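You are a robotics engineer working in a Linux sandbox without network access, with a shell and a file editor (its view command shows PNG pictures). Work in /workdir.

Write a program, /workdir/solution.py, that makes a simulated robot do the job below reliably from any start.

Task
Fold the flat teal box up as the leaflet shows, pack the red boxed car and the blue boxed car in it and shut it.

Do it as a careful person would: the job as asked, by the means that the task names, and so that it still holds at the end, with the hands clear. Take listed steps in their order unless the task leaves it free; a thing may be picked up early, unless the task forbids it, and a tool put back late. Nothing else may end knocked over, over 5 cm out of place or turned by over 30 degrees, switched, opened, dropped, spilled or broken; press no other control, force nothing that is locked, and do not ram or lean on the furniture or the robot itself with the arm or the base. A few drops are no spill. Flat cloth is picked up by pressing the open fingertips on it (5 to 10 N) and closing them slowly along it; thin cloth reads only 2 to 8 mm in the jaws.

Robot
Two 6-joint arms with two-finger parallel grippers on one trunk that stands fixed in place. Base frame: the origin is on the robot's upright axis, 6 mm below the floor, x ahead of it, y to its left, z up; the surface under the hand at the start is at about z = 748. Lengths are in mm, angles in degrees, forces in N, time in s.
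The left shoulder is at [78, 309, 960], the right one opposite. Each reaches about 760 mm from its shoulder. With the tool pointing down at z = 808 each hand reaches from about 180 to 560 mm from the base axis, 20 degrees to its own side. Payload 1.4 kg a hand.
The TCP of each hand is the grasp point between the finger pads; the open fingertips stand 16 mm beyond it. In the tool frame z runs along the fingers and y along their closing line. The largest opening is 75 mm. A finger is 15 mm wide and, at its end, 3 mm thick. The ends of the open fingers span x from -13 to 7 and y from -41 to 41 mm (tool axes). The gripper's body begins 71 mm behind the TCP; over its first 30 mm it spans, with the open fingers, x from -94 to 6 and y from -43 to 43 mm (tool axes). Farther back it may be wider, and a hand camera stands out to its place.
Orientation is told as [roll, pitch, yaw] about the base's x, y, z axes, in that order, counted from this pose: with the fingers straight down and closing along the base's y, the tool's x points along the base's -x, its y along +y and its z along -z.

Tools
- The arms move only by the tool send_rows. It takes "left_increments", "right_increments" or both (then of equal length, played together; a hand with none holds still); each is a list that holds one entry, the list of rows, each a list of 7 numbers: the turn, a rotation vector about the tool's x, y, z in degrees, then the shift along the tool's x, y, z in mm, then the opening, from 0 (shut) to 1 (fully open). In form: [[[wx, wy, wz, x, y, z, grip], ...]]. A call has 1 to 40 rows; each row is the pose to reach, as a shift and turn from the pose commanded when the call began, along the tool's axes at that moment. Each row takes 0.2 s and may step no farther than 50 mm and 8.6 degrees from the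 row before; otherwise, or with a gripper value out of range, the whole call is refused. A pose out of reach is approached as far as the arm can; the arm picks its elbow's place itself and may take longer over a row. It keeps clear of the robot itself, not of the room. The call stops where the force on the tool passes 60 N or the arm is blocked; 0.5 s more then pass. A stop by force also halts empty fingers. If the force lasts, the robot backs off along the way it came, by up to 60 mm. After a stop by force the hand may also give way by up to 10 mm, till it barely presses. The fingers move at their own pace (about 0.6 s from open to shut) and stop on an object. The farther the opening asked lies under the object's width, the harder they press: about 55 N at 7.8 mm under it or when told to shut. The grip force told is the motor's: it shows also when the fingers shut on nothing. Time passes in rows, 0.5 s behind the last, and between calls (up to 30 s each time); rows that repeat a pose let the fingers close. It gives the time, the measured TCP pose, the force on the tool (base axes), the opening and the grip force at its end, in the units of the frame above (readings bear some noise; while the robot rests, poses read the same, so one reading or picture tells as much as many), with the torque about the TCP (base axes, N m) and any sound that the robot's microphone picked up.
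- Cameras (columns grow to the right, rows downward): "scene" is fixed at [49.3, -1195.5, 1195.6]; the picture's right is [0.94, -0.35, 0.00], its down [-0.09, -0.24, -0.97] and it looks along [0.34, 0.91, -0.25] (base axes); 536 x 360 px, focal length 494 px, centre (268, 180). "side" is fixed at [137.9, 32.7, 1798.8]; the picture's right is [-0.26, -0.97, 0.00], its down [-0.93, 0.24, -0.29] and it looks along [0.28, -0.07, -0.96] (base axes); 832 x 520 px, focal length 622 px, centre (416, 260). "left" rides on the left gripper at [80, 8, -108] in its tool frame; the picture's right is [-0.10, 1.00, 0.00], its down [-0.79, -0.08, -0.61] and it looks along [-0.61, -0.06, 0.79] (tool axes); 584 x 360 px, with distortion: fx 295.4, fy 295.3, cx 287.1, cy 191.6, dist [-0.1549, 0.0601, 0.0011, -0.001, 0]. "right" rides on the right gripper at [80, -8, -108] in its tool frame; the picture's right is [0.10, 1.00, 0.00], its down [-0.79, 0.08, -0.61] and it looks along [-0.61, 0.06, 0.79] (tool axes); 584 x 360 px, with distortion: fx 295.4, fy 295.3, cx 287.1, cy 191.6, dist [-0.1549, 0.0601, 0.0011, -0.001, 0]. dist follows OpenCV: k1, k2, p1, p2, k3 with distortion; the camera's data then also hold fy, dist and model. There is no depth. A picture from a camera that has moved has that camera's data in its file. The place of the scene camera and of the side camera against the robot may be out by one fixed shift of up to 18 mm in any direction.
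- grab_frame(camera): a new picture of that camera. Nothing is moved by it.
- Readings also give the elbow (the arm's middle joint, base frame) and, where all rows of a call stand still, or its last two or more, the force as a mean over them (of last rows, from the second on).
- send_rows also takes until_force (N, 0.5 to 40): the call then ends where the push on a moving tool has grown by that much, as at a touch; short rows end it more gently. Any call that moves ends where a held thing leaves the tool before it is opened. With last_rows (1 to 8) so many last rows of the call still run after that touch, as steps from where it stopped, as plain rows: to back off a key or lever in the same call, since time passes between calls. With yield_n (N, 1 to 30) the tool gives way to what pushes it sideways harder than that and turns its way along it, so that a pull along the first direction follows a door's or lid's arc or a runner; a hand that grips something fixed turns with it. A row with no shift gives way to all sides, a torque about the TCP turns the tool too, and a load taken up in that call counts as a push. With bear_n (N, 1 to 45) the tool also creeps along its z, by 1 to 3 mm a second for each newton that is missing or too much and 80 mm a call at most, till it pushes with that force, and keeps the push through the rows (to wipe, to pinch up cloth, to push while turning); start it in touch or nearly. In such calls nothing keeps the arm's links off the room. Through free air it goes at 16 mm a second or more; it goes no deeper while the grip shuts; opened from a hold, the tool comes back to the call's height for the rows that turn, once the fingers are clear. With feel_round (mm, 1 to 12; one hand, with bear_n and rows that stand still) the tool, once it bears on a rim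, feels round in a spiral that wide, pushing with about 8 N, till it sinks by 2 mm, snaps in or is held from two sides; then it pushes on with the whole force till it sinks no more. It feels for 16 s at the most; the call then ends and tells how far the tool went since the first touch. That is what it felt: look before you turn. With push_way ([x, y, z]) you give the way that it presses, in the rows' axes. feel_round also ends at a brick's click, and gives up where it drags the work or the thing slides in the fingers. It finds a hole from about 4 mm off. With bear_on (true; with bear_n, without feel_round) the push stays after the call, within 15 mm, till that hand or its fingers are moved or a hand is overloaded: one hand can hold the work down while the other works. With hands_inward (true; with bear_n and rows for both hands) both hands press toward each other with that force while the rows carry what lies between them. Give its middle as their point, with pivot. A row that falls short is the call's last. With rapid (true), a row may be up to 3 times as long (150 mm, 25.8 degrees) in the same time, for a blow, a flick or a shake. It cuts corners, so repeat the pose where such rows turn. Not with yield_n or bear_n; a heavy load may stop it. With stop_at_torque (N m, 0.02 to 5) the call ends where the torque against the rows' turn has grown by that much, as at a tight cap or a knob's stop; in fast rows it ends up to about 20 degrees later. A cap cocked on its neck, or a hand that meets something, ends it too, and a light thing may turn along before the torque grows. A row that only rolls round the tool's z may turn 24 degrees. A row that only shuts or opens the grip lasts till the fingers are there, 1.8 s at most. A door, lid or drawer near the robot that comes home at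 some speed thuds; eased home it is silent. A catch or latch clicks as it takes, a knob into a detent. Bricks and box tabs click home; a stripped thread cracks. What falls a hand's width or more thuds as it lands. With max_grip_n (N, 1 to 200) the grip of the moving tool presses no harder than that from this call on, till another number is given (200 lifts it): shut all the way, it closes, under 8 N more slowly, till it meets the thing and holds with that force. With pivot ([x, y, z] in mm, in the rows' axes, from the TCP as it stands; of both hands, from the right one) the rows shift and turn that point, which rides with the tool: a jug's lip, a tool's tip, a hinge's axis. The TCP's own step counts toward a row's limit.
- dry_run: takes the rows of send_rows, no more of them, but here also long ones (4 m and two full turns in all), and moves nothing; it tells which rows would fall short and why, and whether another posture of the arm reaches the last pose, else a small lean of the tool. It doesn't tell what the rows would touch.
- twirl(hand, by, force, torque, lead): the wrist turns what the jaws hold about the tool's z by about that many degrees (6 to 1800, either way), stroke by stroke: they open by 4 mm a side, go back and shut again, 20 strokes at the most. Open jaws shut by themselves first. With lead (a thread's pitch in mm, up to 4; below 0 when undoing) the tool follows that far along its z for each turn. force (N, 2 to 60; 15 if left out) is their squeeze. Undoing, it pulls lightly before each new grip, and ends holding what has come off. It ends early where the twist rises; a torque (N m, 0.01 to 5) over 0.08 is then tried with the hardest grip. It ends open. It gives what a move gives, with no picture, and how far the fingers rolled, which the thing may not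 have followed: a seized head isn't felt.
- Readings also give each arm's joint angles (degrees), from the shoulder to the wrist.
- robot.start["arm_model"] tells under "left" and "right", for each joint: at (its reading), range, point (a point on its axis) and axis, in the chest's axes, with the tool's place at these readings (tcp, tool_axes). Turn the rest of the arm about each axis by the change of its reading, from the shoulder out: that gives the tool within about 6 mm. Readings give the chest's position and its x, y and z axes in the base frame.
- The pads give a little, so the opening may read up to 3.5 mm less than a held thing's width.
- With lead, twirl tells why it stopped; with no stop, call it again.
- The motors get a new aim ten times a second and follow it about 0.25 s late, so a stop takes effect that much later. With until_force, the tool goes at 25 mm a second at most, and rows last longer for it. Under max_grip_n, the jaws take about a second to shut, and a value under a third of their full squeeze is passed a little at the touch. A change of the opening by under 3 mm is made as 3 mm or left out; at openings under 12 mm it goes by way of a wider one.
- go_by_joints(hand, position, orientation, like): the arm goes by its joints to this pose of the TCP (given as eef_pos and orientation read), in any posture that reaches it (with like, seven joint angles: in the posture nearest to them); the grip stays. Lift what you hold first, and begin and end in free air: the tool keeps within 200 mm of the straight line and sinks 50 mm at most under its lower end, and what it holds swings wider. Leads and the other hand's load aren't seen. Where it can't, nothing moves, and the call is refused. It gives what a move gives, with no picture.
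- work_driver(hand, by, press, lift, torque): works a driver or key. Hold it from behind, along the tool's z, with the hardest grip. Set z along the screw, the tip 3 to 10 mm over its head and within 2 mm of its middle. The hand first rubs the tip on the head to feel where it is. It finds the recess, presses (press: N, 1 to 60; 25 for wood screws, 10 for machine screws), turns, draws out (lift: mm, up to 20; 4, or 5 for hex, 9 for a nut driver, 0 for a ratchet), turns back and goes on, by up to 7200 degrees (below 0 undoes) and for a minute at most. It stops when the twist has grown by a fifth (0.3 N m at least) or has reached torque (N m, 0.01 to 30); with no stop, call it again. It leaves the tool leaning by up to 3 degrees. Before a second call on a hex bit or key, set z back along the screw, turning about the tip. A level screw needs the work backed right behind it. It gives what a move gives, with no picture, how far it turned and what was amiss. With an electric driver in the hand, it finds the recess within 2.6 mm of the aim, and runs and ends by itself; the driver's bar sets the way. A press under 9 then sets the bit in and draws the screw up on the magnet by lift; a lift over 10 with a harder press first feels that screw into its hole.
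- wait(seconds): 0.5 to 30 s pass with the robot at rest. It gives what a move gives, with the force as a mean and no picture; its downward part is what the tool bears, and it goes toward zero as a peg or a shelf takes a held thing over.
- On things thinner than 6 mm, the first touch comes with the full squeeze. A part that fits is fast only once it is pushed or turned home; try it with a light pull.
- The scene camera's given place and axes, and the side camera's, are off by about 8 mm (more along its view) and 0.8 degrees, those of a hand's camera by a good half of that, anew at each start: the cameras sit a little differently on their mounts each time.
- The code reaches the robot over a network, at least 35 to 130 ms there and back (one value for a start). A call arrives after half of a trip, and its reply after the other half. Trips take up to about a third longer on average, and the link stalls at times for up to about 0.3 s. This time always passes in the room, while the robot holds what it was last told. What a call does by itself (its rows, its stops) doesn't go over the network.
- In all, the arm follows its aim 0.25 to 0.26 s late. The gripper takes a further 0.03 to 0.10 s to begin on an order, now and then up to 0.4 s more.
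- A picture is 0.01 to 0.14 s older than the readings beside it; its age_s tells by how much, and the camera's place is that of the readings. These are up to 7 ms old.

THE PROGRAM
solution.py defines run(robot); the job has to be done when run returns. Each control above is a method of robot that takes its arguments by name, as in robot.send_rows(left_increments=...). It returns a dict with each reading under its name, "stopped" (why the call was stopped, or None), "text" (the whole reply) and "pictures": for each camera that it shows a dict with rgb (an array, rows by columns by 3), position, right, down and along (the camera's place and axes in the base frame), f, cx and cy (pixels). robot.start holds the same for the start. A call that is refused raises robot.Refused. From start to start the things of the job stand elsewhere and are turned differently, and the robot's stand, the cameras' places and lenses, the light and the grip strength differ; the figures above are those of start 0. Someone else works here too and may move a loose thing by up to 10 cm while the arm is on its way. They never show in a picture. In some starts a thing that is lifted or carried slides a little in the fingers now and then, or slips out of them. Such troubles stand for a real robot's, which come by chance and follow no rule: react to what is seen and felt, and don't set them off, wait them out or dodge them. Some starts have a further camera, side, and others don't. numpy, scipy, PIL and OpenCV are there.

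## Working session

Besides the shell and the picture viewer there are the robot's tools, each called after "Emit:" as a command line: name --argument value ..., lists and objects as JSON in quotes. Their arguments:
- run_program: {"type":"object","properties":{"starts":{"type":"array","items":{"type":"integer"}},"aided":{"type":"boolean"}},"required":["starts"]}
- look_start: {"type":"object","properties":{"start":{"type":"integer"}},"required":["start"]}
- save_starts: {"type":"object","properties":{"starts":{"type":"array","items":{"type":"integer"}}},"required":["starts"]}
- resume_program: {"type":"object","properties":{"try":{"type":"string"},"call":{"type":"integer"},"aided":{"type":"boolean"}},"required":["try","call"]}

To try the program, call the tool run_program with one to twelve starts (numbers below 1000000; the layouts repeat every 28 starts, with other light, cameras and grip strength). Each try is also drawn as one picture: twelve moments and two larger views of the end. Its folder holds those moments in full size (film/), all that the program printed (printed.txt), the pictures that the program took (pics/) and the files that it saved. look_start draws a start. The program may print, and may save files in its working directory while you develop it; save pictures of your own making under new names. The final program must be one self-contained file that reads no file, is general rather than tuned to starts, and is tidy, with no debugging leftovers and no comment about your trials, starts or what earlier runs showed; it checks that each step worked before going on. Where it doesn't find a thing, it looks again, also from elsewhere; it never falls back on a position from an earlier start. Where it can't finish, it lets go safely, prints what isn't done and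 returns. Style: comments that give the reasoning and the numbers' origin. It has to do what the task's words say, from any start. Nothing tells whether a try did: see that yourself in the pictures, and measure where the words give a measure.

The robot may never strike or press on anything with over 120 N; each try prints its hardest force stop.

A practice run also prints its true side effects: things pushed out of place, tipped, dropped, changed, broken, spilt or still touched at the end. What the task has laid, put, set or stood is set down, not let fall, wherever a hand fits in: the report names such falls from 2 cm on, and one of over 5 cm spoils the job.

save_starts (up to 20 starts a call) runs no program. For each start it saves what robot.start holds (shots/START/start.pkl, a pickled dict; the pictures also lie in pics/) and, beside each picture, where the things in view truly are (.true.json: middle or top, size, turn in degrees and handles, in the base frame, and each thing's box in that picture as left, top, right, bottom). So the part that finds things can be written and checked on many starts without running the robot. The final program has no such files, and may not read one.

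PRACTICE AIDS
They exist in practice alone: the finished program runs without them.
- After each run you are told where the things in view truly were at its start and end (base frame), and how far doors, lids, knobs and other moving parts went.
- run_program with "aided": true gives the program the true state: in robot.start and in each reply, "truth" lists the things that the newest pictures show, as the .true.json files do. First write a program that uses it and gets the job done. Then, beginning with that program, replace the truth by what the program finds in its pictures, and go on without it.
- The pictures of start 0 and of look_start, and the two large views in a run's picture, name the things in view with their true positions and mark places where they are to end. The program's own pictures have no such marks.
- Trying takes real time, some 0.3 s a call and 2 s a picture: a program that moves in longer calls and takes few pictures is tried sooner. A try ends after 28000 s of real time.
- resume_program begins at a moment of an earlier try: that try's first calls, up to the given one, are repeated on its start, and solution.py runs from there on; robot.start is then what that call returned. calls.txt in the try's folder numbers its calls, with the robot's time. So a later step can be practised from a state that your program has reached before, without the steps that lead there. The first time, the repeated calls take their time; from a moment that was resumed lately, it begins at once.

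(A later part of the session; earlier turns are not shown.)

```bash
cd /workdir && cat src/h_*.py
```

```text
# ------------------------------------------------ moving the box and the cars

# Places of the box (x, y, yaw) where both arms reach the creases of a stage.
FOR_SIDES, FOR_FRONT, FOR_BACK, FOR_WING = (334, 0, 0), (398, 22, -49), (325, 60, -66), (380, 60, -77)
# Where the cars wait (x, y, the camera's heading), clear of the box in all three.
WAITING = {'red': (492, 215, 180), 'blue': (250, -252, 270)}
CAR_GRIP = 9                                # N: holds a carton without denting it
SIDE_WALLS = 'right wall', 'left wall'
FRONT_HOLD = vec(-65.5, 25, 20), tool(270, 15, 90)


def wall_hold(angle, name='right wall', along=35, lean=10, camera=180):
    """Fingertips low on a side wall that stands at `angle`."""
    point = Shape({name: angle}).spot(name, 14, along, CARD / 2)[0]
    return point, turn(PANELS[name].axis * (angle - 90)) @ tool(camera, lean)


def tipped(hold, edge, angle):
    """The hold when the tray is tipped about its floor's edge at u = `edge`."""
    R = turn(V * np.copysign(angle, edge))
    return U * edge + R @ (hold[0] - U * edge), R @ hold[1]


def on_car(place, height, camera, pitch=0, cant=0, opening=0):
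    """Pose with the fingertips at `height` on both sides of a car.  The pads
    widen away from the camera, so their middle lies 6 mm from the tips."""
    R = tool(camera, np.hypot(pitch, cant), camera + atan(cant, pitch))
    return Pose(place + Z * height + heading(camera) * 6 - TIP * R[:, 2], R, opening, np.zeros(6))


class Mover(Bench):
    def between(self, start, place, t):
        """The box's frame part of the way to a place.  It stays near the robot
        for as long as it can, since the leaflet stands close behind the lid."""
        x, y = place[:2] - start.origin[:2]
        return Frame(start.origin + vec(t * x - t * (1 - t) * abs(x), t * y, 0),
                     start.yaw + t * wrap(place[2] - start.yaw))

    def drag(self, x, y):
        """Slide the flat blank with fingertips, which grip it just better than the table does."""
        shift = (x, y) - self.frame.origin[:2]
        way = np.r_[shift * 110 / max(110, norm(shift)), 0] @ self.frame.axes
        spot = (self.frame.from_base(self.on_table(385, 0).origin) - way / 2).clip(-60, 60) + Z * CARD
        arm = self.left if self.frame.to_base(spot + way / 2)[1] > 0 else self.right
        camera = 130 * arm.sign - self.frame.yaw
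        R, press = tool(camera, 10, camera), -Z * 8
        self.hover(arm, spot + Z * 85, R)
        arm.go(arm.at(spot + Z * 8, R, OPEN), step=15)
        arm.go(arm.at(spot, R, OPEN), arm.at(spot, R, OPEN, force=press),
               arm.at(spot + way, R, OPEN, force=press + 3 * way / max(norm(way), 10)), step=7, rest=1)
        self.frame = Frame(self.frame.to_base(0.85 * way), self.frame.yaw)
        arm.go(arm.at(spot + way, R, OPEN), arm.at(spot + way + Z * 100, R, OPEN), rest=1)
        self.look(arm)
        DEV.note('dragged')  #dev
        self.park(arm)

    def pinch(self, arm, hold, thickness):
        """Take hold of a standing wall."""
        point, R = hold
        self.hover(arm, point - R[:, 2] * 70, R, 32)
        arm.go(arm.at(point, R, 32), step=12)
        expect(arm.tip()[2] < point[2] + 9, 'the fingers did not get down over the wall')
        arm.jaws(0, grip=48, rest=3)
        DEV.note('pinched', arm)  #dev
        expect(abs(arm.width - thickness) < 1 + thickness / 4, 'the wall is not between the fingers')

    def carry(self, arm, hold, place):
        """Slide the box by the wall that is held."""
        start, poses = arm.frame, []
        for t in sweep(0, 1, 0.2):
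            arm.frame = self.between(start, place, t)
            poses.append(arm.at(*hold))
        self.place, self.frame = place, self.on_table(*place)
        arm.go(*poses, step=8, swing=3, rest=2, loaded=True)
        DEV.note('carried', arm)  #dev

    def unpinch(self, arm, hold):
        point, R = hold
        arm.go(arm.at(point, R))
        arm.jaws(24)
        arm.go(arm.at(point - R[:, 2] * 65, R, 24), step=20)

    def wall_holds(self, place):
        """Holds by which an arm gets the box to a place or part of the way, the best first."""
        walls = [name for name in SIDE_WALLS if self.angles[name] > 48]
        for t, lean, along, name, camera, arm in product((1, 0.75, 0.5, 0.25), (0, 12, -12, 22, -22), (0, 35, -35),
                                                         walls, (180, 0), self.arms):
            point, R = hold = wall_hold(self.angles[name], name, along, lean, camera)
            poses = []
            for part in (0, t / 2, t):
                arm.frame = self.between(self.frame, place, part)
                poses += [arm.at(point, R), arm.at(point - R[:, 2] * 70, R)]
            if arm.can_reach(*poses, elbow=40):
                yield arm, hold, (*arm.frame.origin[:2], arm.frame.yaw)

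    def bring(self, place):
        """Move the box to a place by one of its side walls."""
        for _ in range(5):
            if self.is_at(place):
                self.place = place
                return
            self.place = None
            self.park(*self.arms)
            arm, hold, goal = next(self.wall_holds(place), (None,) * 3)
            expect(arm, 'no wall is within reach')
            DEV.say('bring', arm.name, hold[0], np.round(goal))  #dev
            self.pinch(arm, hold, 2.2)
            self.carry(arm, hold, goal)
            self.unpinch(arm, hold)
            arm.jaws(OPEN, rest=2)
            self.look(arm)
            self.park(arm)
        raise Trouble('the box does not get to its place')

    def grasp(self, arm, place, yaw):
        """The most upright grasp of a car within reach: camera, pitch, cant."""
        home = atan(*(arm.points[0] - place)[1::-1]) % 360
        for lean in sorted(range(-32, 41, 8), key=abs):
            for camera in sorted((yaw % 360, (yaw + 180) % 360), key=lambda c: abs(c - home)):
                grasp = camera, lean * cos(home - camera), np.clip(lean * sin(home - camera), -14, 14)
                if arm.can_reach(on_car(place, 5, *grasp), on_car(place, 70, *grasp)):
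                    return grasp
        raise Trouble('a car is out of reach')

    def pick_car(self, arm, colour):
        """Grip a car and raise it just off the table."""
        for _ in range(4):
            car = self.cars[colour]
            grasp = self.grasp(arm, car.place, car.yaw)
            arm.travel(on_car(car.place, 70, *grasp, OPEN), rest=2)
            arm.trim()
            views = [View(arm, self.link.picture(arm))]
            seen = self.cars[colour] = find_car(views, colour, car.place, 110)
            DEV.car(self, views, colour)  #dev
            if seen.score < 0.4:
                raise Moved(f'the {colour} car is not where it was')
            if norm(seen.place - car.place) < 15 and abs(wrap(seen.yaw - car.yaw, 180)) < 12:
                break
        grasp = (grasp[0] + wrap(seen.yaw - grasp[0], 180),) + grasp[1:]
        arm.go(on_car(seen.place, 55, *grasp, 66), on_car(seen.place, 8, *grasp, 66), step=12, rest=1)
        expect(norm(arm.pose()[0] - arm.aim.p) < 10, f'the fingers did not get down beside the {colour} car')
        arm.jaws(0, grip=CAR_GRIP, rest=2)
        DEV.note(f'gripped {colour} {np.round(grasp)}', arm)  #dev
        expect(20 < arm.width < 46, f'the {colour} car is not between the fingers')
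        arm.go(on_car(seen.place, 19, *grasp), step=6, loaded=True)
        return grasp[:2]

    def carry_car(self, arm, colour, stops, pitch=0):
        """Carry it by way of (place, height of its underside, camera) stops."""
        try:
            arm.go(*(on_car(place, 8 + height, camera, pitch) for place, height, camera in stops),
                   step=14, swing=6, rest=1, loaded=True)
        finally:
            self.cars[colour] = self.cars[colour]._replace(
                place=self.on_table(*arm.pose()[0][:2]).origin, score=0)
        if arm.width < 20:
            raise Slipped(f'the {colour} car has left the fingers')

    def set_car_down(self, arm, colour, place, camera, pitch=0):
        # Aiming low makes up for the arm's friction, so the car stands before it is let go.
        arm.go(on_car(place, 4, camera, pitch), step=7, rest=2, loaded=True)
        DEV.note(f'set {colour} {arm.pose()[0] - arm.aim.p}', arm)  #dev
        expect(arm.pose()[0][2] < arm.aim.p[2] + 13, f'the {colour} car does not get down')
        opening = arm.width + 12
        arm.go(on_car(place, 7, camera, pitch), on_car(place, 7, camera, pitch, 0, opening))
        arm.go(on_car(place, 75, camera, pitch, 0, opening), step=15, grip=200)
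        self.cars[colour] = self.cars[colour]._replace(place=place, yaw=camera, score=1)

    def put_aside(self, colour):
        """Move a car to its waiting place, unless the blank still lies there."""
        x, y, camera = WAITING[colour]
        goal = self.on_table(x, y, camera)
        outline = self.frame.from_base(goal.to_base(np.c_[CAR_RIM[:, :2] * (105, 170), 0 * CAR_RIM[:, 0]]))
        if any(panel.covers(outline).any() for panel in PANELS.values()):
            return
        if self.cars[colour].score < 0.4:
            self.seek_car(colour)
        if norm(self.cars[colour].place - goal.origin) < 10 and abs(wrap(self.cars[colour].yaw - camera, 180)) < 20:
            return
        arm = self.arm_for(colour)
        first, pitch = self.pick_car(arm, colour)
        start = self.cars[colour].place
        # The way bends toward the middle of the table, where nothing else stands.
        middle = (start + 2 * goal.origin) / 3 - V * arm.sign * min(30, 0.1 * norm(start - goal.origin))
        self.carry_car(arm, colour, [(middle, 11, camera), (goal.origin, 11, camera)], pitch)
        self.set_car_down(arm, colour, goal.origin, camera, pitch)
        self.park(arm)

    def pack(self, colour):
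        """Set a car in its half of the tray.  It goes low as far as it can."""
        arm = self.arm_for(colour)
        if self.cars[colour].score < 0.4:
            self.seek_car(colour)
        first, pitch = self.pick_car(arm, colour)
        goal = self.frame.to_base((2, 30 * arm.sign, CARD))
        if arm is self.left:
            beside, camera = self.frame.to_base((0, 125, 0)), (self.frame.yaw + 180) % 360
            before = camera
        else:                               # between the lid and the robot's body
            beside, camera, before = self.frame.to_base((100, -130, 0)), self.frame.yaw % 360, 264
        self.carry_car(arm, colour, [((self.cars[colour].place + beside) / 2, 11, (first + before) / 2),
                                     (beside, 11, before), (beside, 55, before),
                                     ((beside + goal) / 2, 54, before), (goal, 52, camera), (goal, 15, camera)], pitch)
        self.set_car_down(arm, colour, goal, camera, pitch)
```

```bash
cd /workdir && cat src/i_*.py
```

```text
# ------------------------------------------------------------------ folding

# Strokes that fold an ear.  At each angle of the ear: the camera's heading, the
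# lean and its heading, and the fingertips' place along and up the ear.
EAR_STROKES = {
    'right front ear': ((0, 270, 20, 270, 36, 23), (145, 270, 20, 270, 36, 23)),
    'left front ear': ((0, 265, 18, 135, 45, 15), (45, 262, 22, 135, 45, 15),
                       (110, 226, 8, 135, 45, 22), (140, 213, 8, 135, 45, 22)),
    'right back ear': ((0, 175, 22, -25, 38, 20), (168, 200, 22, 15, 38, 20)),
    'left back ear': ((0, 200, 22, -5, 38, 20), (168, 185, 22, -25, 38, 20)),
}
# N that pin the card while a panel is still flat, and once it is up.  Fingers
# grip card with about a third of their push, and lifting a flat panel takes 5 N.
PRESS = 46, 29
ROLL = ('front wall', 'wall top', 'inner wall')
ROLL_LINE = 25                              # v of the hand that rolls the front


def rolling_tool(pitch):
    """Jaws across the front wall, the wrist leaning by `pitch` away from the tray."""
    return turn(V * -pitch) @ tool(270, np.interp(pitch, (20, 36), (15, 8)), 90)


def on_inner_wall(angles, reach=32):
    return Shape(dict(zip(ROLL, angles))).spot('inner wall', reach, ROLL_LINE, -1.2)


class Folder(Mover):
    def hold_down(self, arm, u, v):
        """Press the floor to the table with shut fingers."""
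        R, spot = tool(180, 22, 90 * arm.sign), vec(u, v, CARD)
        self.hover(arm, spot + Z * 72, R, 0)
        arm.go(arm.at(spot + Z * 7, R), step=15)
        arm.go(arm.at(spot, R), arm.at(spot, R, force=-Z * 18), step=5)

    def lift_off(self, arm):
        eased = arm.aim._replace(wrench=np.zeros(6))
        arm.go(eased, eased._replace(p=eased.p + Z * 80), step=20)

    def stance(self, name, leans):
        """The most upright way for a hand to straddle a side wall's crease, if any."""
        panel, arms = PANELS[name], self.arms if name == 'right wall' else self.arms[::-1]
        for lean, along, camera, arm in product(leans, (0, -20, 20, -40, 40), (180, 0), arms):
            arm.frame, R = self.frame, tool(camera, lean)
            spot = panel.out * (panel.hinge - 25) + U * along + Z * CARD
            if arm.can_reach(arm.at(spot + panel.out * 25 + Z * 68, R), elbow=46, *(
                    arm.at(spot, turn(panel.axis * tilt) @ R, 65, -panel.out, -Z * force)
                    for tilt, force in ((-4, 0), (0, PRESS[0]), (12, PRESS[0]), (38, PRESS[1])))):
                return arm, name, along, R

    def crease(self, arm, name, along, R, peak, enough, tilt=38):
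        """One stroke that folds up a panel beside one that lies on the table.
        Returns True instead if the panel already stands high enough."""
        panel = PANELS[name]
        hinge = panel.out * panel.hinge + abs(panel.axis) * along + Z * CARD
        self.hover(arm, hinge + Z * 68, R)
        if self.angles[name] > enough:
            return True
        self.straddle(arm, name, hinge, R, peak, np.interp(self.angles[name], (25, 45), (tilt, 26)))
        return False

    def raise_side_wall(self, name):
        busy = None
        for _ in range(9):
            stance = self.stance(name, (0, -10, 10, -20, 20))
            expect(stance, f'the {name} is out of reach')
            DEV.say('stance', stance[0].name, stance[1:3], stance[3][:, 0], stance[3][:, 2])  #dev
            if stance[0] is not busy:
                busy = stance[0]
                self.park(self.other(busy))
            if self.crease(*stance, 135, 58):
                return self.park(busy)
        raise Trouble(f'the {name} does not stay up')

    def straddle(self, arm, name, hinge, R, peak, tilt):
        """One finger stands on the card inside the crease; the other bites the
        panel's edge and lifts it as the hand tilts.  Once the panel is steep
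        enough, shutting the jaws bends it over."""
        panel, start = PANELS[name], self.angles[name]
        inside = min(panel.length + 7, 70 - panel.length * cos(start))
        level = -2.7                        # at this tilt the outer finger is down on the table
        hard, light = np.interp(start, (6, 24), PRESS), PRESS[1]

        def rise(a):
            """The panel's angle to the line between the fingertips."""
            return np.degrees(np.arcsin(min(0.97, sin(start) + inside / panel.length * sin(a - level))))

        def span(a):
            return inside * cos(a) + panel.length * cos(rise(a)) + CARD / 2 * sin(rise(a))

        def pose(a, gap, force=0, bite=0, shove=0, height=0):
            return arm.at(hinge - panel.out * inside + Z * height, turn(panel.axis * a) @ R, gap,
                          -panel.out, -(Z + panel.out * shove) * force, max(gap - bite, 0))

        def lifting(a):
            # A tilted wrist gives way so far that the full press would count as blocked.
            return pose(a, span(a) - 1, np.interp(a, (9, 30), (hard, light)), 11,
                        np.interp(rise(a), (25, 45), (0.16, 0)))

        wide, near = min(OPEN, span(level) + 12), span(level)
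        arm.go(pose(level - 1, wide, height=13), step=15, rest=1)
        arm.trim()
        # A shove lets the table's friction take over part of the bite from the inner finger.
        arm.go(pose(level - 1, wide), pose(level - 1, wide, 4), pose(level, wide, hard, 0, 0.08),
               pose(level, near, hard, 13, 0.08), step=6, rest=4, grip=0.44 * hard)
        DEV.note('shut', arm, -panel.out)  #dev
        self.worked(name, tilt + rise(tilt))
        arm.go(pose(level, near, hard, 13, 0.16), *map(lifting, sweep(level, 20, 3.3)))
        DEV.note('broken', arm, -panel.out)  #dev
        arm.go(*map(lifting, sweep(20, tilt, 3.3)), rest=1, grip=0.46 * light)
        DEV.note(f'top {rise(tilt) + tilt:.0f} {span(tilt):.0f}', arm, -panel.out)  #dev
        if rise(tilt) > 60:
            # The outer finger pushes on the panel's edge at first, later with its tip on the face.
            gap = min(inside * cos(tilt) + panel.length * cos(peak - tilt) + CARD / 2 if peak < tilt + 90 else OPEN,
                      (inside * sin(peak) + CARD / 2) / sin(peak - tilt))
            self.worked(name, peak)
            arm.go(*(pose(tilt, g, light, 4) for g in sweep(arm.width, gap, 4)), rest=2, grip=18)
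            DEV.note(f'over {gap:.0f}', arm, -panel.out)  #dev
        wide = np.clip(arm.width + 18, 58, OPEN)
        arm.go(*(pose(tilt, arm.width + t * (wide - arm.width), light * (1 - t)) for t in sweep(0, 1, 0.13)),
               pose(tilt - 12, wide, height=22), pose(tilt - 20, wide, height=50), step=15)
        DEV.note('open', arm, -panel.out)  #dev

    def overbend_left_wall(self):
        """No hand is free for the left wall while the front is rolled, so it
        has to stand upright by itself: press it nearly flat."""
        arm, peak = self.left, 160

        def push(angle, share=1, down=0):
            point, normal = Shape({'left wall': angle}).spot('left wall', 34, 0, -1.5)
            # Past 133 degrees the ears scrape on their neighbours.
            force = normal * np.interp(angle, (65, 133, 140, 150, 160), (0, 4.5, 9, 15, 16)) * share - Z * down
            return point, tool(180, np.interp(angle, (30, 120, 170), (45, 28, 15)), 90), 0, None, force

        for _ in range(3):
            first = min(45, self.angles['left wall'] - 20)
            point, R = push(first)[:2]
            self.hover(arm, point + Z * 65, R, 0)
            if self.angles['left wall'] > 80:
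                return
            self.hold_down(self.right, 0, -25)
            arm.go(*(arm.at(*push(angle)) for angle in np.r_[first, sweep(first, peak, 5.1)]), step=12, rest=1)
            for down in range(2, 13, 2):
                DEV.note('peak', arm)  #dev
                if arm.tip()[2] < 17.5:
                    break
                arm.go(arm.at(*push(peak, 1, down)), rest=1)
            self.worked('left wall', peak)
            for name in ('left front ear', 'left back ear'):
                self.angles[name], self.unsure[name] = -35, (-60, 5)
            point, R = push(60)[:2]
            arm.go(*(arm.at(*push(angle, 0.5)) for angle in range(peak, 59, -8)), arm.at(point + Z * 65, R), step=12)
            self.lift_off(self.right)
            DEV.note('free')  #dev
        raise Trouble('the left wall does not stay upright')

    def fold_ear(self, arm, name, enough, helper=None):
        """Push an ear round with the side of the shut fingers."""
        side, stroke = name.split()[0], np.array(EAR_STROKES[name])
        wall, sign, peak = side + ' wall', 1 if side == 'left' else -1, stroke[-1, 0]

        def push(angle, share=1, clear=0):
            camera, lean, toward, reach, height = (np.interp(angle, stroke[:, 0], row) for row in stroke.T[1:])
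            R = tool(camera, lean, toward)
            point, normal = Shape({wall: self.angles[wall], name: angle}).touch(
                name, reach, sign * (PANELS[wall].hinge + height), R)
            return point - normal * clear, R, 0, None, normal * share * (0.7 + max(angle, 0) / 140)

        for _ in range(4):
            point, R = push(min(self.angles[name], 70), 0, 9)[:2]
            self.hover(arm, point + Z * 55, R, 0)
            if self.angles[name] > enough:
                return
            if helper:
                self.hold_down(helper, 25, 15)
            first = self.angles[name]
            point, R = push(first, 0, 9)[:2]
            arm.go(arm.at(point + Z * 45, R), arm.at(point, R), step=12)
            self.worked(name, peak)
            arm.go(*(arm.at(*push(angle)) for angle in sweep(first, peak, 8)), rest=2)
            DEV.note(f'ear {push(peak)[0]}', arm)  #dev
            free = self.angles[name] - 18
            point, R = push(free)[:2]
            arm.go(*(arm.at(*push(angle, 0)) for angle in sweep(peak, free, 10)), arm.at(point + Z * 55, R), step=15)
            if helper:
                self.lift_off(helper)
                self.park(helper)
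            DEV.note('free')  #dev
            peak = min(peak + 6, 174)
        raise Trouble(f'the {name} does not stay folded')

    def raise_front_wall(self):
        """Tip the tray, get a finger under the front and lift it.  The right
        hand keeps its wall leaning out until the front wall has the ears."""
        left, right = self.arms
        self.hover(left, vec(-178, ROLL_LINE, 65), rolling_tool(25), 0)
        right.go(right.at(*wall_hold(80)), right.at(*tipped(wall_hold(80), 69, 15)), step=6, swing=3, rest=1)
        DEV.note('tipped', right)  #dev
        left.go(*(left.at((u, ROLL_LINE, z), rolling_tool(pitch))
                  for u, z, pitch in ((-170, 35, 30), (-162, 17, 36), (-139, 16, 36))), step=10, rest=1)
        DEV.note('under', left)  #dev
        right.go(right.at(*wall_hold(80), force=-Z * 2), step=4, swing=2, rest=1)
        DEV.note('down', right)  #dev
        self.worked('front wall', 85)
        poses = []
        for angle, pitch in ((25, 36), (45, 34), (70, 28)):
            point, normal = on_inner_wall((angle, 3, 2), 25)
            poses.append(left.at(point, rolling_tool(pitch), force=normal * 2))
        left.go(*poses, step=6, rest=1)
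        right.go(right.at(*wall_hold(94), force=-Z * 5), swing=3, rest=1)
        DEV.note('upright', left)  #dev
        self.angles.update({'right wall': 92, 'wall top': 6, 'inner wall': 6,
                            'left front ear': 84, 'right front ear': 88})
        self.look(left)
        expect(self.angles['front wall'] > 45, 'the front wall did not come up')

    def roll_inner_wall(self):
        """Bend the top over, then take both walls between the fingers and
        draw the inner one down."""
        arm, force = self.left, 2.5
        for top, inner, pitch in ((7, 5, 28), (26, 13, 36), (45, 15, 36), (60, 16, 30), (74, 17, 22)):
            point, normal = on_inner_wall((90, top, inner))
            force = arm.shove(point, normal, rolling_tool(pitch), force, 10, 46, U)
        expect(arm.tip(-U)[2] < 40, 'the top of the front wall does not bend over')
        # With the rear finger held against the front wall, the other cannot slide off.
        for top, inner, pitch in ((82, 25, 15), (82, 42, 8), (82, 61, -4)):
            point, normal = on_inner_wall((90, top, inner))
            gap = (point[0] + 70.5) / cos(pitch) - 1
            arm.go(arm.at(point, rolling_tool(pitch), gap, U, normal * force + U * 3 - Z * 2 * (top > 80)),
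                   step=5, rest=1)
            DEV.note(f'{top} {inner} {point} {arm.tip(-U)}', arm, U)  #dev
        # The tabs are longer than the wall is high and wedge against the floor.
        # Rocking the hand back while it squeezes lifts the inner wall over that.
        for _ in range(4):
            arm.go(arm.at((gap / 2 - 71, ROLL_LINE, 21), rolling_tool(-10), gap, force=-Z * 4), swing=3, rest=1)
            DEV.note('forward', arm, U)  #dev
            arm.go(*(arm.at((-65, ROLL_LINE, 21), rolling_tool(pitch), force=U * 2 - Z * 4) for pitch in (-10, 4, 0)),
                   step=4, swing=2, rest=2)
            DEV.note('pinched', arm, U)  #dev
            gap = arm.width + 5
            if arm.width < 10:
                break
        expect(6 < arm.width < 11, 'the inner wall does not lie against the front wall')

    def lock_tabs(self):
        """With the tabs over their slots, a press on the wall's top drives them
        in.  The sloping backs of the fingers lie across it, so they can't miss."""
        left, right = self.arms
        self.unpinch(right, wall_hold(92))
        right.frame = self.frame
        R, spot, way = tool(180, 35, -16), vec(-77, -55, 43), U * 0.1 - Z
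        right.go(right.at(spot + (20, -10, 30), R), right.at(spot + Z * 16, R), rest=2)
        right.go(right.at(spot, R), right.at(spot, R, force=way * 6), step=6, rest=1)
        DEV.note('on', right)  #dev
        right.go(right.at(spot, R, force=way * 22), rest=1)
        DEV.note('pressed', right)  #dev
        # The pinch holds the inner wall up.  Pinched anew, it drags the tabs into the slots.
        for opening in (12.5, 0, 12.5, 0):
            left.jaws(opening, rest=2)
            DEV.note('anew', left)  #dev
        left.go(left.at((-65, ROLL_LINE, 21), rolling_tool(0)))
        left.jaws(24, rest=1)
        DEV.note('let go', right)  #dev
        right.go(right.at(spot + Z * 2, R), right.at(spot + Z * 16, R), right.at(spot + (25, -10, 45), R))
        DEV.note('locked', right)  #dev
        left.go(left.at(FRONT_HOLD[0] - FRONT_HOLD[1][:, 2] * 65, FRONT_HOLD[1], 24), step=20)
        self.park(left)
        self.angles.update(dict.fromkeys(ROLL + SIDE_WALLS + ('left front ear', 'right front ear'), 90))
        self.unsure.pop('front wall', None)
        R, spot = tool(180, 44), vec(-77, -10, 43)
        right.go(right.at(spot + Z * 35, R), right.at(spot + Z * 14, R), rest=1)
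        right.go(right.at(spot, R), right.at(spot, R, force=-Z * 28), step=6, rest=2)
        DEV.note('home', right)  #dev
        right.go(right.at(spot, R), right.at(spot + Z * 16, R), right.at(spot + (25, 0, 45), R))
        DEV.note('off', right)  #dev
        expect(self.link.clicks > 1, 'the tabs did not click home')
```

```bash
cd /workdir && cat src/j_*.py; cat w_all.py; cat devh.py; cat build.py; cat ed.py
```

```text
# ------------------------------------------------------------------ the lid

def on_lid(back, lid, reach):
    return Shape({'back wall': back, 'lid': lid}).spot('lid', reach, 0, -2.2)


def on_flap(lid, flap):
    return Shape({'back wall': 90, 'lid': lid, 'flap': flap}).spot('flap', 19, 0, -2.2)[0]


FLAP_TOOL = tool(270, 22, 130)
CREASE_MOMENT = 120                         # N mm that bend a long crease


class Job(Folder):
    def push_lid(self, back, lid, reach, lean, share=1.0, gap=0, extra=NOTHING):
        point, normal = on_lid(back, lid, reach)
        return self.right.at(point, tool(270, lean, 0), gap, -U if gap else None,
                             normal * share * CREASE_MOMENT / reach + extra)

    def raise_back_wall(self):
        """Tip the tray, get a finger under the lid and push it up.  The back
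        wall sinks again to about 35 degrees, which leaves the tray open."""
        left, right = self.arms
        self.hover(right, vec(262, 0, 75), tool(270, 20, 0), 0)
        left.go(left.at(*tipped(FRONT_HOLD, -70.5, 14)), swing=3, rest=1)
        DEV.note('tipped', left)  #dev
        right.go(right.at((255, 0, 25), tool(270, 36, 0)), right.at((215, 0, 15), tool(270, 42, 0)), step=10, rest=1)
        left.go(left.at(*FRONT_HOLD, force=-Z * 6), swing=3, rest=1)
        DEV.note('down', right)  #dev
        self.worked('back wall', 76)
        right.go(*(self.push_lid(back, 8, reach, lean, 0.8)
                   for back, reach, lean in ((25, 105, 42), (45, 95, 42), (70, 85, 32), (92, 75, 20))), step=10, rest=2)
        DEV.note('up', right)  #dev
        right.go(*(self.push_lid(back, 0, reach, lean, 0)
                   for back, reach, lean in ((80, 85, 28), (60, 105, 38), (36, 125, 38), (34, 155, 22))),
                 right.at((270, -20, 160), tool(270, 15, 0)), step=15)
        DEV.note('rest')  #dev

    def lower_lid(self):
        left, right = self.arms
        self.hover(left, vec(-100, 0, 80), FLAP_TOOL, 0)
        self.hover(right, vec(280, -30, 170), tool(270, 15, 0), 72)
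        back = self.angles['back wall']
        left.go(left.at((-85, 0, 25), FLAP_TOOL), left.at((-73, 0, 25), FLAP_TOOL), step=10)
        right.go(self.push_lid(back - 7, 0, 150, 30, 0, 72), self.push_lid(back - 6, 0, 115, 40, 0, 72), step=15)
        self.worked('back wall', 90)
        self.worked('lid', 68)
        right.go(self.push_lid(65, 0, 112, 34, 1, 72), self.push_lid(91, 8, 105, 25, 1, 72), step=8, rest=1)
        DEV.note('up', right, -U)  #dev
        for down in (3, 4.5, 6, 7.5, 9):
            right.go(self.push_lid(91, 10, 52, 28, 1, 72, -Z * down), step=8, rest=1)
            reach = norm((right.tip(-U) - on_lid(90, 0, 0)[0])[::2])
            DEV.note(f'slid {reach:.0f}', right, -U)  #dev
            if reach < 57:
                break
        right.go(*(self.push_lid(91, lid, reach, 33, 1, 72, -Z * 1.5) for lid in (20, 27, 34)), step=8, rest=1)
        DEV.note('34', right, -U)  #dev
        left.go(left.at((-105, 0, 40), FLAP_TOOL), left.at((-115, 0, 105), FLAP_TOOL), step=15)
        right.go(*(self.push_lid(91, lid, reach, 33, 1, 72, U * cos(lid) * 1.5) for lid in range(38, 69, 6)),
                 step=8, rest=1)
        point, normal = on_lid(90, 68, reach)
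        DEV.note(f'arc {point}', right, -U)  #dev
        extra = normal * (right.shove(point, normal, tool(270, 33, 0), 2.2, 6, 72, -U) - 2.2)
        gap = (71.5 - point[0]) / cos(33) - 1
        right.go(self.push_lid(90, 68, reach, 33, 1, gap, extra), rest=2)
        DEV.note(f'backed {extra}', right, -U)  #dev
        DEV.peek(self, left)  #dev
        return reach, gap, extra

    def shut(self):
        left, right = self.arms
        reach, gap, extra = self.lower_lid()
        first, force = self.angles['flap'], 4
        left.go(left.at(on_flap(68, first - 25), FLAP_TOOL), step=15, rest=1)
        for lid, flap, share in ((68, first, 0), (68, first + 15, .8), (68, 108, 1), (68, 108, 1), (73, 106, 1), (79, 103, 1)):
            push = force * share * vec(sin(lid), 0, -cos(lid)) - Z * (lid - 68) / 8
            self.link.move({left: [left.at(on_flap(lid, flap), FLAP_TOOL, force=push)],
                            right: [self.push_lid(90, lid, reach, 33, 1 - 0.45 * share, gap, extra - U * force * share * 0.6)]},
                           step=4, rest=2)
            DEV.note(f'{lid} {flap:.0f} {force:.1f} {on_flap(lid, flap)} rear {right.tip(U)}', left)  #dev
            if flap > 100:
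                force = np.clip(force + 0.2 * (right.tip(U)[0] - 71.5 - left.tip()[0] + on_flap(lid, flap)[0]), 2, 10)
        self.link.move({left: [left.at(on_flap(79, 103) - U * 8, FLAP_TOOL)],
                        right: [self.push_lid(90, 81, reach, 33, 1.65, gap, extra)]}, step=4, rest=1)
        DEV.note('eased')  #dev
        left.go(left.at((-100, 0, 70), FLAP_TOOL))
        right.go(*(self.push_lid(90, 91, reach, 25, share, 70) for share in (1.8, 2.4)), step=4, rest=2)
        DEV.note('pressed', right, -U)  #dev
        right.go(self.push_lid(90, 91, reach, 25, 0, 70), self.push_lid(90, 40, reach, 25, 0, 70),
                 right.at((120, 0, 150), tool(270, 20, 0), OPEN), step=8)
        self.angles.update({'back wall': 88, 'lid': 93, 'flap': 86})
        self.link.wait(5)
        self.hover(left, vec(-100, 0, 110), FLAP_TOOL)
        DEV.note('off')  #dev

    def lay_out(self):
        for colour in WAITING:
            self.put_aside(colour)
        # A side wall is the handle by which the box is moved, so one is raised where the blank lies.
        for _ in range(5):
            walls = [name for name in SIDE_WALLS if self.stance(name, (0, -10, 10))]
            if max(map(self.angles.get, SIDE_WALLS)) > 48:
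                break
            if walls:
                self.raise_side_wall(max(walls, key=self.angles.get))
            else:
                self.drag(360, 0)
        self.bring(FOR_SIDES)
        for colour in WAITING:
            self.put_aside(colour)

    def fold_sides(self):
        for name in SIDE_WALLS:
            self.bring(FOR_SIDES)
            if self.angles[name] < 55:
                self.raise_side_wall(name)
        self.bring(FOR_SIDES)
        self.overbend_left_wall()

    def fold_front(self):
        left, right = self.arms
        self.fold_ear(right, 'right front ear', 62, helper=left)
        self.hover(right, vec(40, -100, 90), wall_hold(75)[1])
        hold = wall_hold(self.angles['right wall'])
        self.pinch(right, hold, 2.2)
        self.carry(right, hold, FOR_FRONT)
        right.go(*(right.at(*wall_hold(angle), force=-Z * 8) for angle in np.linspace(self.angles['right wall'], 82, 3)),
                 swing=4, rest=2)
        self.angles['right wall'] = 82
        self.fold_ear(left, 'left front ear', 60)
        self.raise_front_wall()
        self.roll_inner_wall()
        self.lock_tabs()
        right.go(right.at((130, -130, 130), tool(240, 10, 0), OPEN))

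    def hold_at(self, place):
        if self.place != place:
            self.carry(self.left, FRONT_HOLD, place)
        self.left.go(self.left.at(*FRONT_HOLD, force=-Z * 6), rest=1)

    def fold_back(self):
        left, right = self.arms
        self.pinch(left, FRONT_HOLD, 8.8)
        self.hold_at(FOR_BACK)
        self.fold_ear(right, 'right back ear', 84)
        self.fold_ear(right, 'left back ear', 84)
        for name, place, *how in (('right wing', FOR_WING, 190, tool(0), 174, 91, 29),
                                  ('left wing', FOR_BACK, 190, tool(0), 174, 91),
                                  ('flap', FOR_BACK, 0, tool(270), 122, 54)):
            self.hold_at(place)
            expect(any(self.crease(right, name, *how) for _ in range(7)), f'the {name} does not stay up')
        self.raise_back_wall()
        self.unpinch(left, FRONT_HOLD)

    def pack_red(self):
        self.hover(self.left, vec(-60, 25, 95), tool(200, 10, 135))
        self.pack('red')
        self.park(self.left)

    def pack_blue(self):
        right = self.right
        self.park(right)
        self.pack('blue')
        right.go(right.at((30, -31, 170), tool(-20, 8, 0), OPEN), right.at((200, -31, 185), tool(270), OPEN))


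STAGES = (('find the box and the cars', Job.survey), ('lay out the work', Job.lay_out),
          ('fold the side walls', Job.fold_sides), ('fold and lock the front', Job.fold_front),
          ('fold the back and the lid', Job.fold_back), ('pack the red car', Job.pack_red),
          ('pack the blue car', Job.pack_blue), ('shut the box', Job.shut))
import sys; sys.path.insert(0,'/workdir')
import box,traceback,glob
from box import *
from devh import *
def run(robot):
    k0=0
    if robot.start['t']>1:
        f=[f for f in sorted(glob.glob('/workdir/runs/*/state_*.pkl')) if f[14:17]>='061']
        key=[*robot.start['left_eef_pos'],*robot.start['right_eef_pos']]
        f=min(f[::-1],key=lambda f:round(norm(np.concatenate([a.reading[0] for a in pickle.load(open(f,'rb'))[0].arms])-key),2))
        job=DEV.restore(robot,f); k0=int(f[-5]); DEV.say('FROM',f)
    else: job=Job(Counted(robot))
    DEV.dump('start.pkl',load(f[:-11]+'start.pkl')[0] if k0 else {k:v for k,v in robot.start.items() if k!='pictures'})
    try:
        for k in range(k0,len(STAGES)):
            if k>k0: DEV.save(job,k)
            STAGES[k][1](job)
    except Trouble as e:
        DEV.note('TROUBLE '+str(e)); print(k,e,[f'{f.name}:{f.lineno}' for f in traceback.extract_tb(e.__traceback__)][1:4])
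"""development hooks: logging, truth, checkpoints"""
import pickle, numpy as np
from lib0 import SHORT
np.set_printoptions(precision=1,suppress=True,linewidth=170)
LONG={v:k for k,v in {'LS':'left wall','RS':'right wall','LFE':'left front ear','RFE':'right front ear','LBE':'left back ear','RBE':'right back ear','FW':'front wall','WT':'wall top','IW':'inner wall','BW':'back wall','LID':'lid','LW':'left wing','RW':'right wing','FL':'flap'}.items()}
def load(path):
    f=open(path,'rb'); L=[]
    while 1:
        try: L.append(pickle.load(f))
        except EOFError: return L
class Counted:
    def __init__(s,r): s._r=r; s.start=r.start; s.Refused=r.Refused; DEV.take(r.start)
    def __getattr__(s,k):
        f=getattr(s._r,k)
        def g(**a):
            DEV.n+=1; r=f(**a); DEV.take(r); return r
        return g
class Dev:
    n=0; t=0; tips=[]; ang={}; seen={}; box=None; cars=[]; truth=[]; verbose=True; dry=False
    def take(s,r):
        s.t=r.get('t',s.t); s.truth=r.get('truth',[]); cars=[]
        for t in s.truth:
            n=t['name']
            if n=='flat teal box': s.box=[*t['centre'],(t['yaw']+270)%360-180,t['tilt']]
            elif n[14:] in SHORT: s.ang[SHORT[n[14:]]]=t['now']
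            elif n=='boxed car': cars.append(t)
        s.cars=cars
    def dump(s,name,x):
        if not s.dry:
            with open(name,'ab') as f: pickle.dump(x,f)
    def say(s,*a):
        if not s.dry:
            with open('dev.txt','a') as f: print(f'{s.n} {s.t:.0f}s',*a,file=f)
    def log(s,link,todo):
        r=link.reply; note=[l for l in r['text'].split('\n') if not l.startswith(('stops so far','t:','left_','right_','left joints','right joints','chest','truth'))]
        if note: s.say('NOTE',note)
        s.dump('log.pkl',dict(n=s.n,t=r['t'],**{a.name:dict(frm=a.sent,path=np.array([q for q,_ in todo.get(a,[])[:40]]),q=a.q,w=a.width,bias=a.bias,F=r[a.name+'_ft_force'],tip=a.tip()) for a in link.arms}))
    def note(s,tag,arm=None,side=None):
        ch=' '.join(f'{k}{v:.0f}' for k,v in sorted(s.ang.items()) if abs(v-s.seen.get(k,0))>1.5 and not s.seen.update({k:v}))
        b=s.box and ' '.join(f'{x:.0f}' for x in s.box)
        s.say(tag,*([arm.tip(side),arm.width,f'g{arm.squeeze:.0f}'] if arm else []),'' if b==s.seen.get('box') else f'<{b}>',ch); s.seen['box']=b
    off=None
    def rel(s,frame):
        "frame error against the truth, in the box's axes, less the calibration's own shift"
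        from box import Frame,vec,wrap
        if not s.box or s.off is None: return ''
        t=Frame(s.off.to_base(vec(*s.box[:3])),s.box[3]+s.off.yaw); return np.r_[t.from_base(frame.origin),wrap(frame.yaw-t.yaw)]
    def anchor(s,job):
        from box import Frame,vec,turn,Z
        if not s.box: return
        y=job.frame.yaw-s.box[3]; s.off=Frame(job.frame.origin-turn(Z*y)@vec(*s.box[:3]),y); s.say('anchor',job.frame.origin-s.box[:3],round(y,1))
        for c in job.cars: s.car(job,[],c)
    def keep(s,job,view,**k):
        a=view.arm; s.dump('looks.pkl',dict(n=s.n,h=a.name,c=view.lens,q=view.q,arms=[(b.q,b.width,b.errors) for b in job.arms],frame=tuple(job.frame),angles=dict(job.angles),unsure=dict(job.unsure),ang=dict(s.ang),box=s.box,cars=s.cars,**k))
    def look(s,job,view,fit,tag):
        s.keep(job,view,tag=tag,fit=(fit.angles,fit.axes,fit.origin))
        if tag=='survey': return
        d=np.sqrt(np.diag(fit.covariance))[6:]
        s.say(tag,view.arm.name[0],f'{fit.share:.2f}/{fit.found}',s.rel(fit.frame),*[f"{LONG[k]}{'?' if k in job.unsure else ''}{a:.0f}/{s.ang.get(LONG[k],0):.0f}~{e:.1f}" for (k,a),e in zip(fit.angles.items(),d) if k in LONG and (k in job.unsure or s.ang and abs(a-s.ang.get(LONG[k],0))>4)])
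    def tips_seen(s,job,arm,side,tag=''):
        "both fingertips in the box frame as the camera tells them, against the readings"
        from box import View,UNCALIBRATED,vec,turn
        if s.dry: return
        v=View(arm,job.link.picture(arm)); ang={k:s.ang.get(n,0) for k,n in LONG.items()}
        f=v.fit(arm.frame,ang,UNCALIBRATED,reaches=(16,12,8,5,2.5,2.5)); p,R=arm.pose()
        s.keep(job,v,tag='tips')
        s.note(f"{tag} {f.share:.2f}/{f.found} seen {(p+arm.fingertip(R,arm.width,arm.frame.axes@side)-f.origin)@f.axes} {(p+arm.fingertip(R,arm.width,-arm.frame.axes@side)-f.origin)@f.axes} read {arm.tip(-side)} F{job.link.reply[arm.name+'_ft_force']} g{job.link.reply[arm.name+'_finger_force']}",arm,side)
    def peek(s,job,arm):
        from box import View
        if not s.dry: s.keep(job,View(arm,job.link.picture(arm)),tag='peek')
    def car(s,job,views,colour):
        from box import wrap,vec
        c=job.cars[colour]; e=''
        if views: s.keep(job,views[-1],tag='car',colour=colour,car=tuple(c))
        if s.cars and s.off is not None:
            t=min(s.cars,key=lambda t:np.linalg.norm(t['centre']-c.place)); e=np.r_[(c.place-s.off.to_base(t['centre']))[:2],wrap(c.yaw-t['yaw']-s.off.yaw,180)]
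        s.say('car',colour,c.place,f'{c.yaw:.0f} score {c.score:.2f} err',e)
    def save(s,job,name):
        if s.dry: return
        l=job.link; r,rep=l.robot,l.reply; l.robot=l.reply=None
        pickle.dump((job,s.n,s.ang,s.off),open(f'state_{name}.pkl','wb')); l.robot,l.reply=r,rep; s.say('SAVED',name)
    def restore(s,robot,path):
        job,s.n,ang,s.off=pickle.load(open(path,'rb')); s.ang.update(ang); job.link.robot=Counted(robot); job.link.reply=robot.start; job.link.__dict__.setdefault("clicks",0); return job
DEV=Dev()
import glob,sys
src=''.join(open(f).read() for f in sorted(glob.glob('/workdir/src/*.py'))).rstrip()+'\n'
open('/workdir/box.py','w').write(src.replace('import re\n','import re; from devh import DEV\n',1))
open('/workdir/final.py','w').write(''.join(l for l in src.splitlines(True) if not l.rstrip().endswith('#dev')))
import glob
def sub(p,*pairs):
    p=(glob.glob(f'/workdir/src/{p}_*.py') or ['/workdir/'+p])[0]; s=open(p).read()
    for a,b in zip(pairs[::2],pairs[1::2]):
        assert s.count(a)==1,(a,s.count(a)); s=s.replace(a,b)
    open(p,'w').write(s)
```

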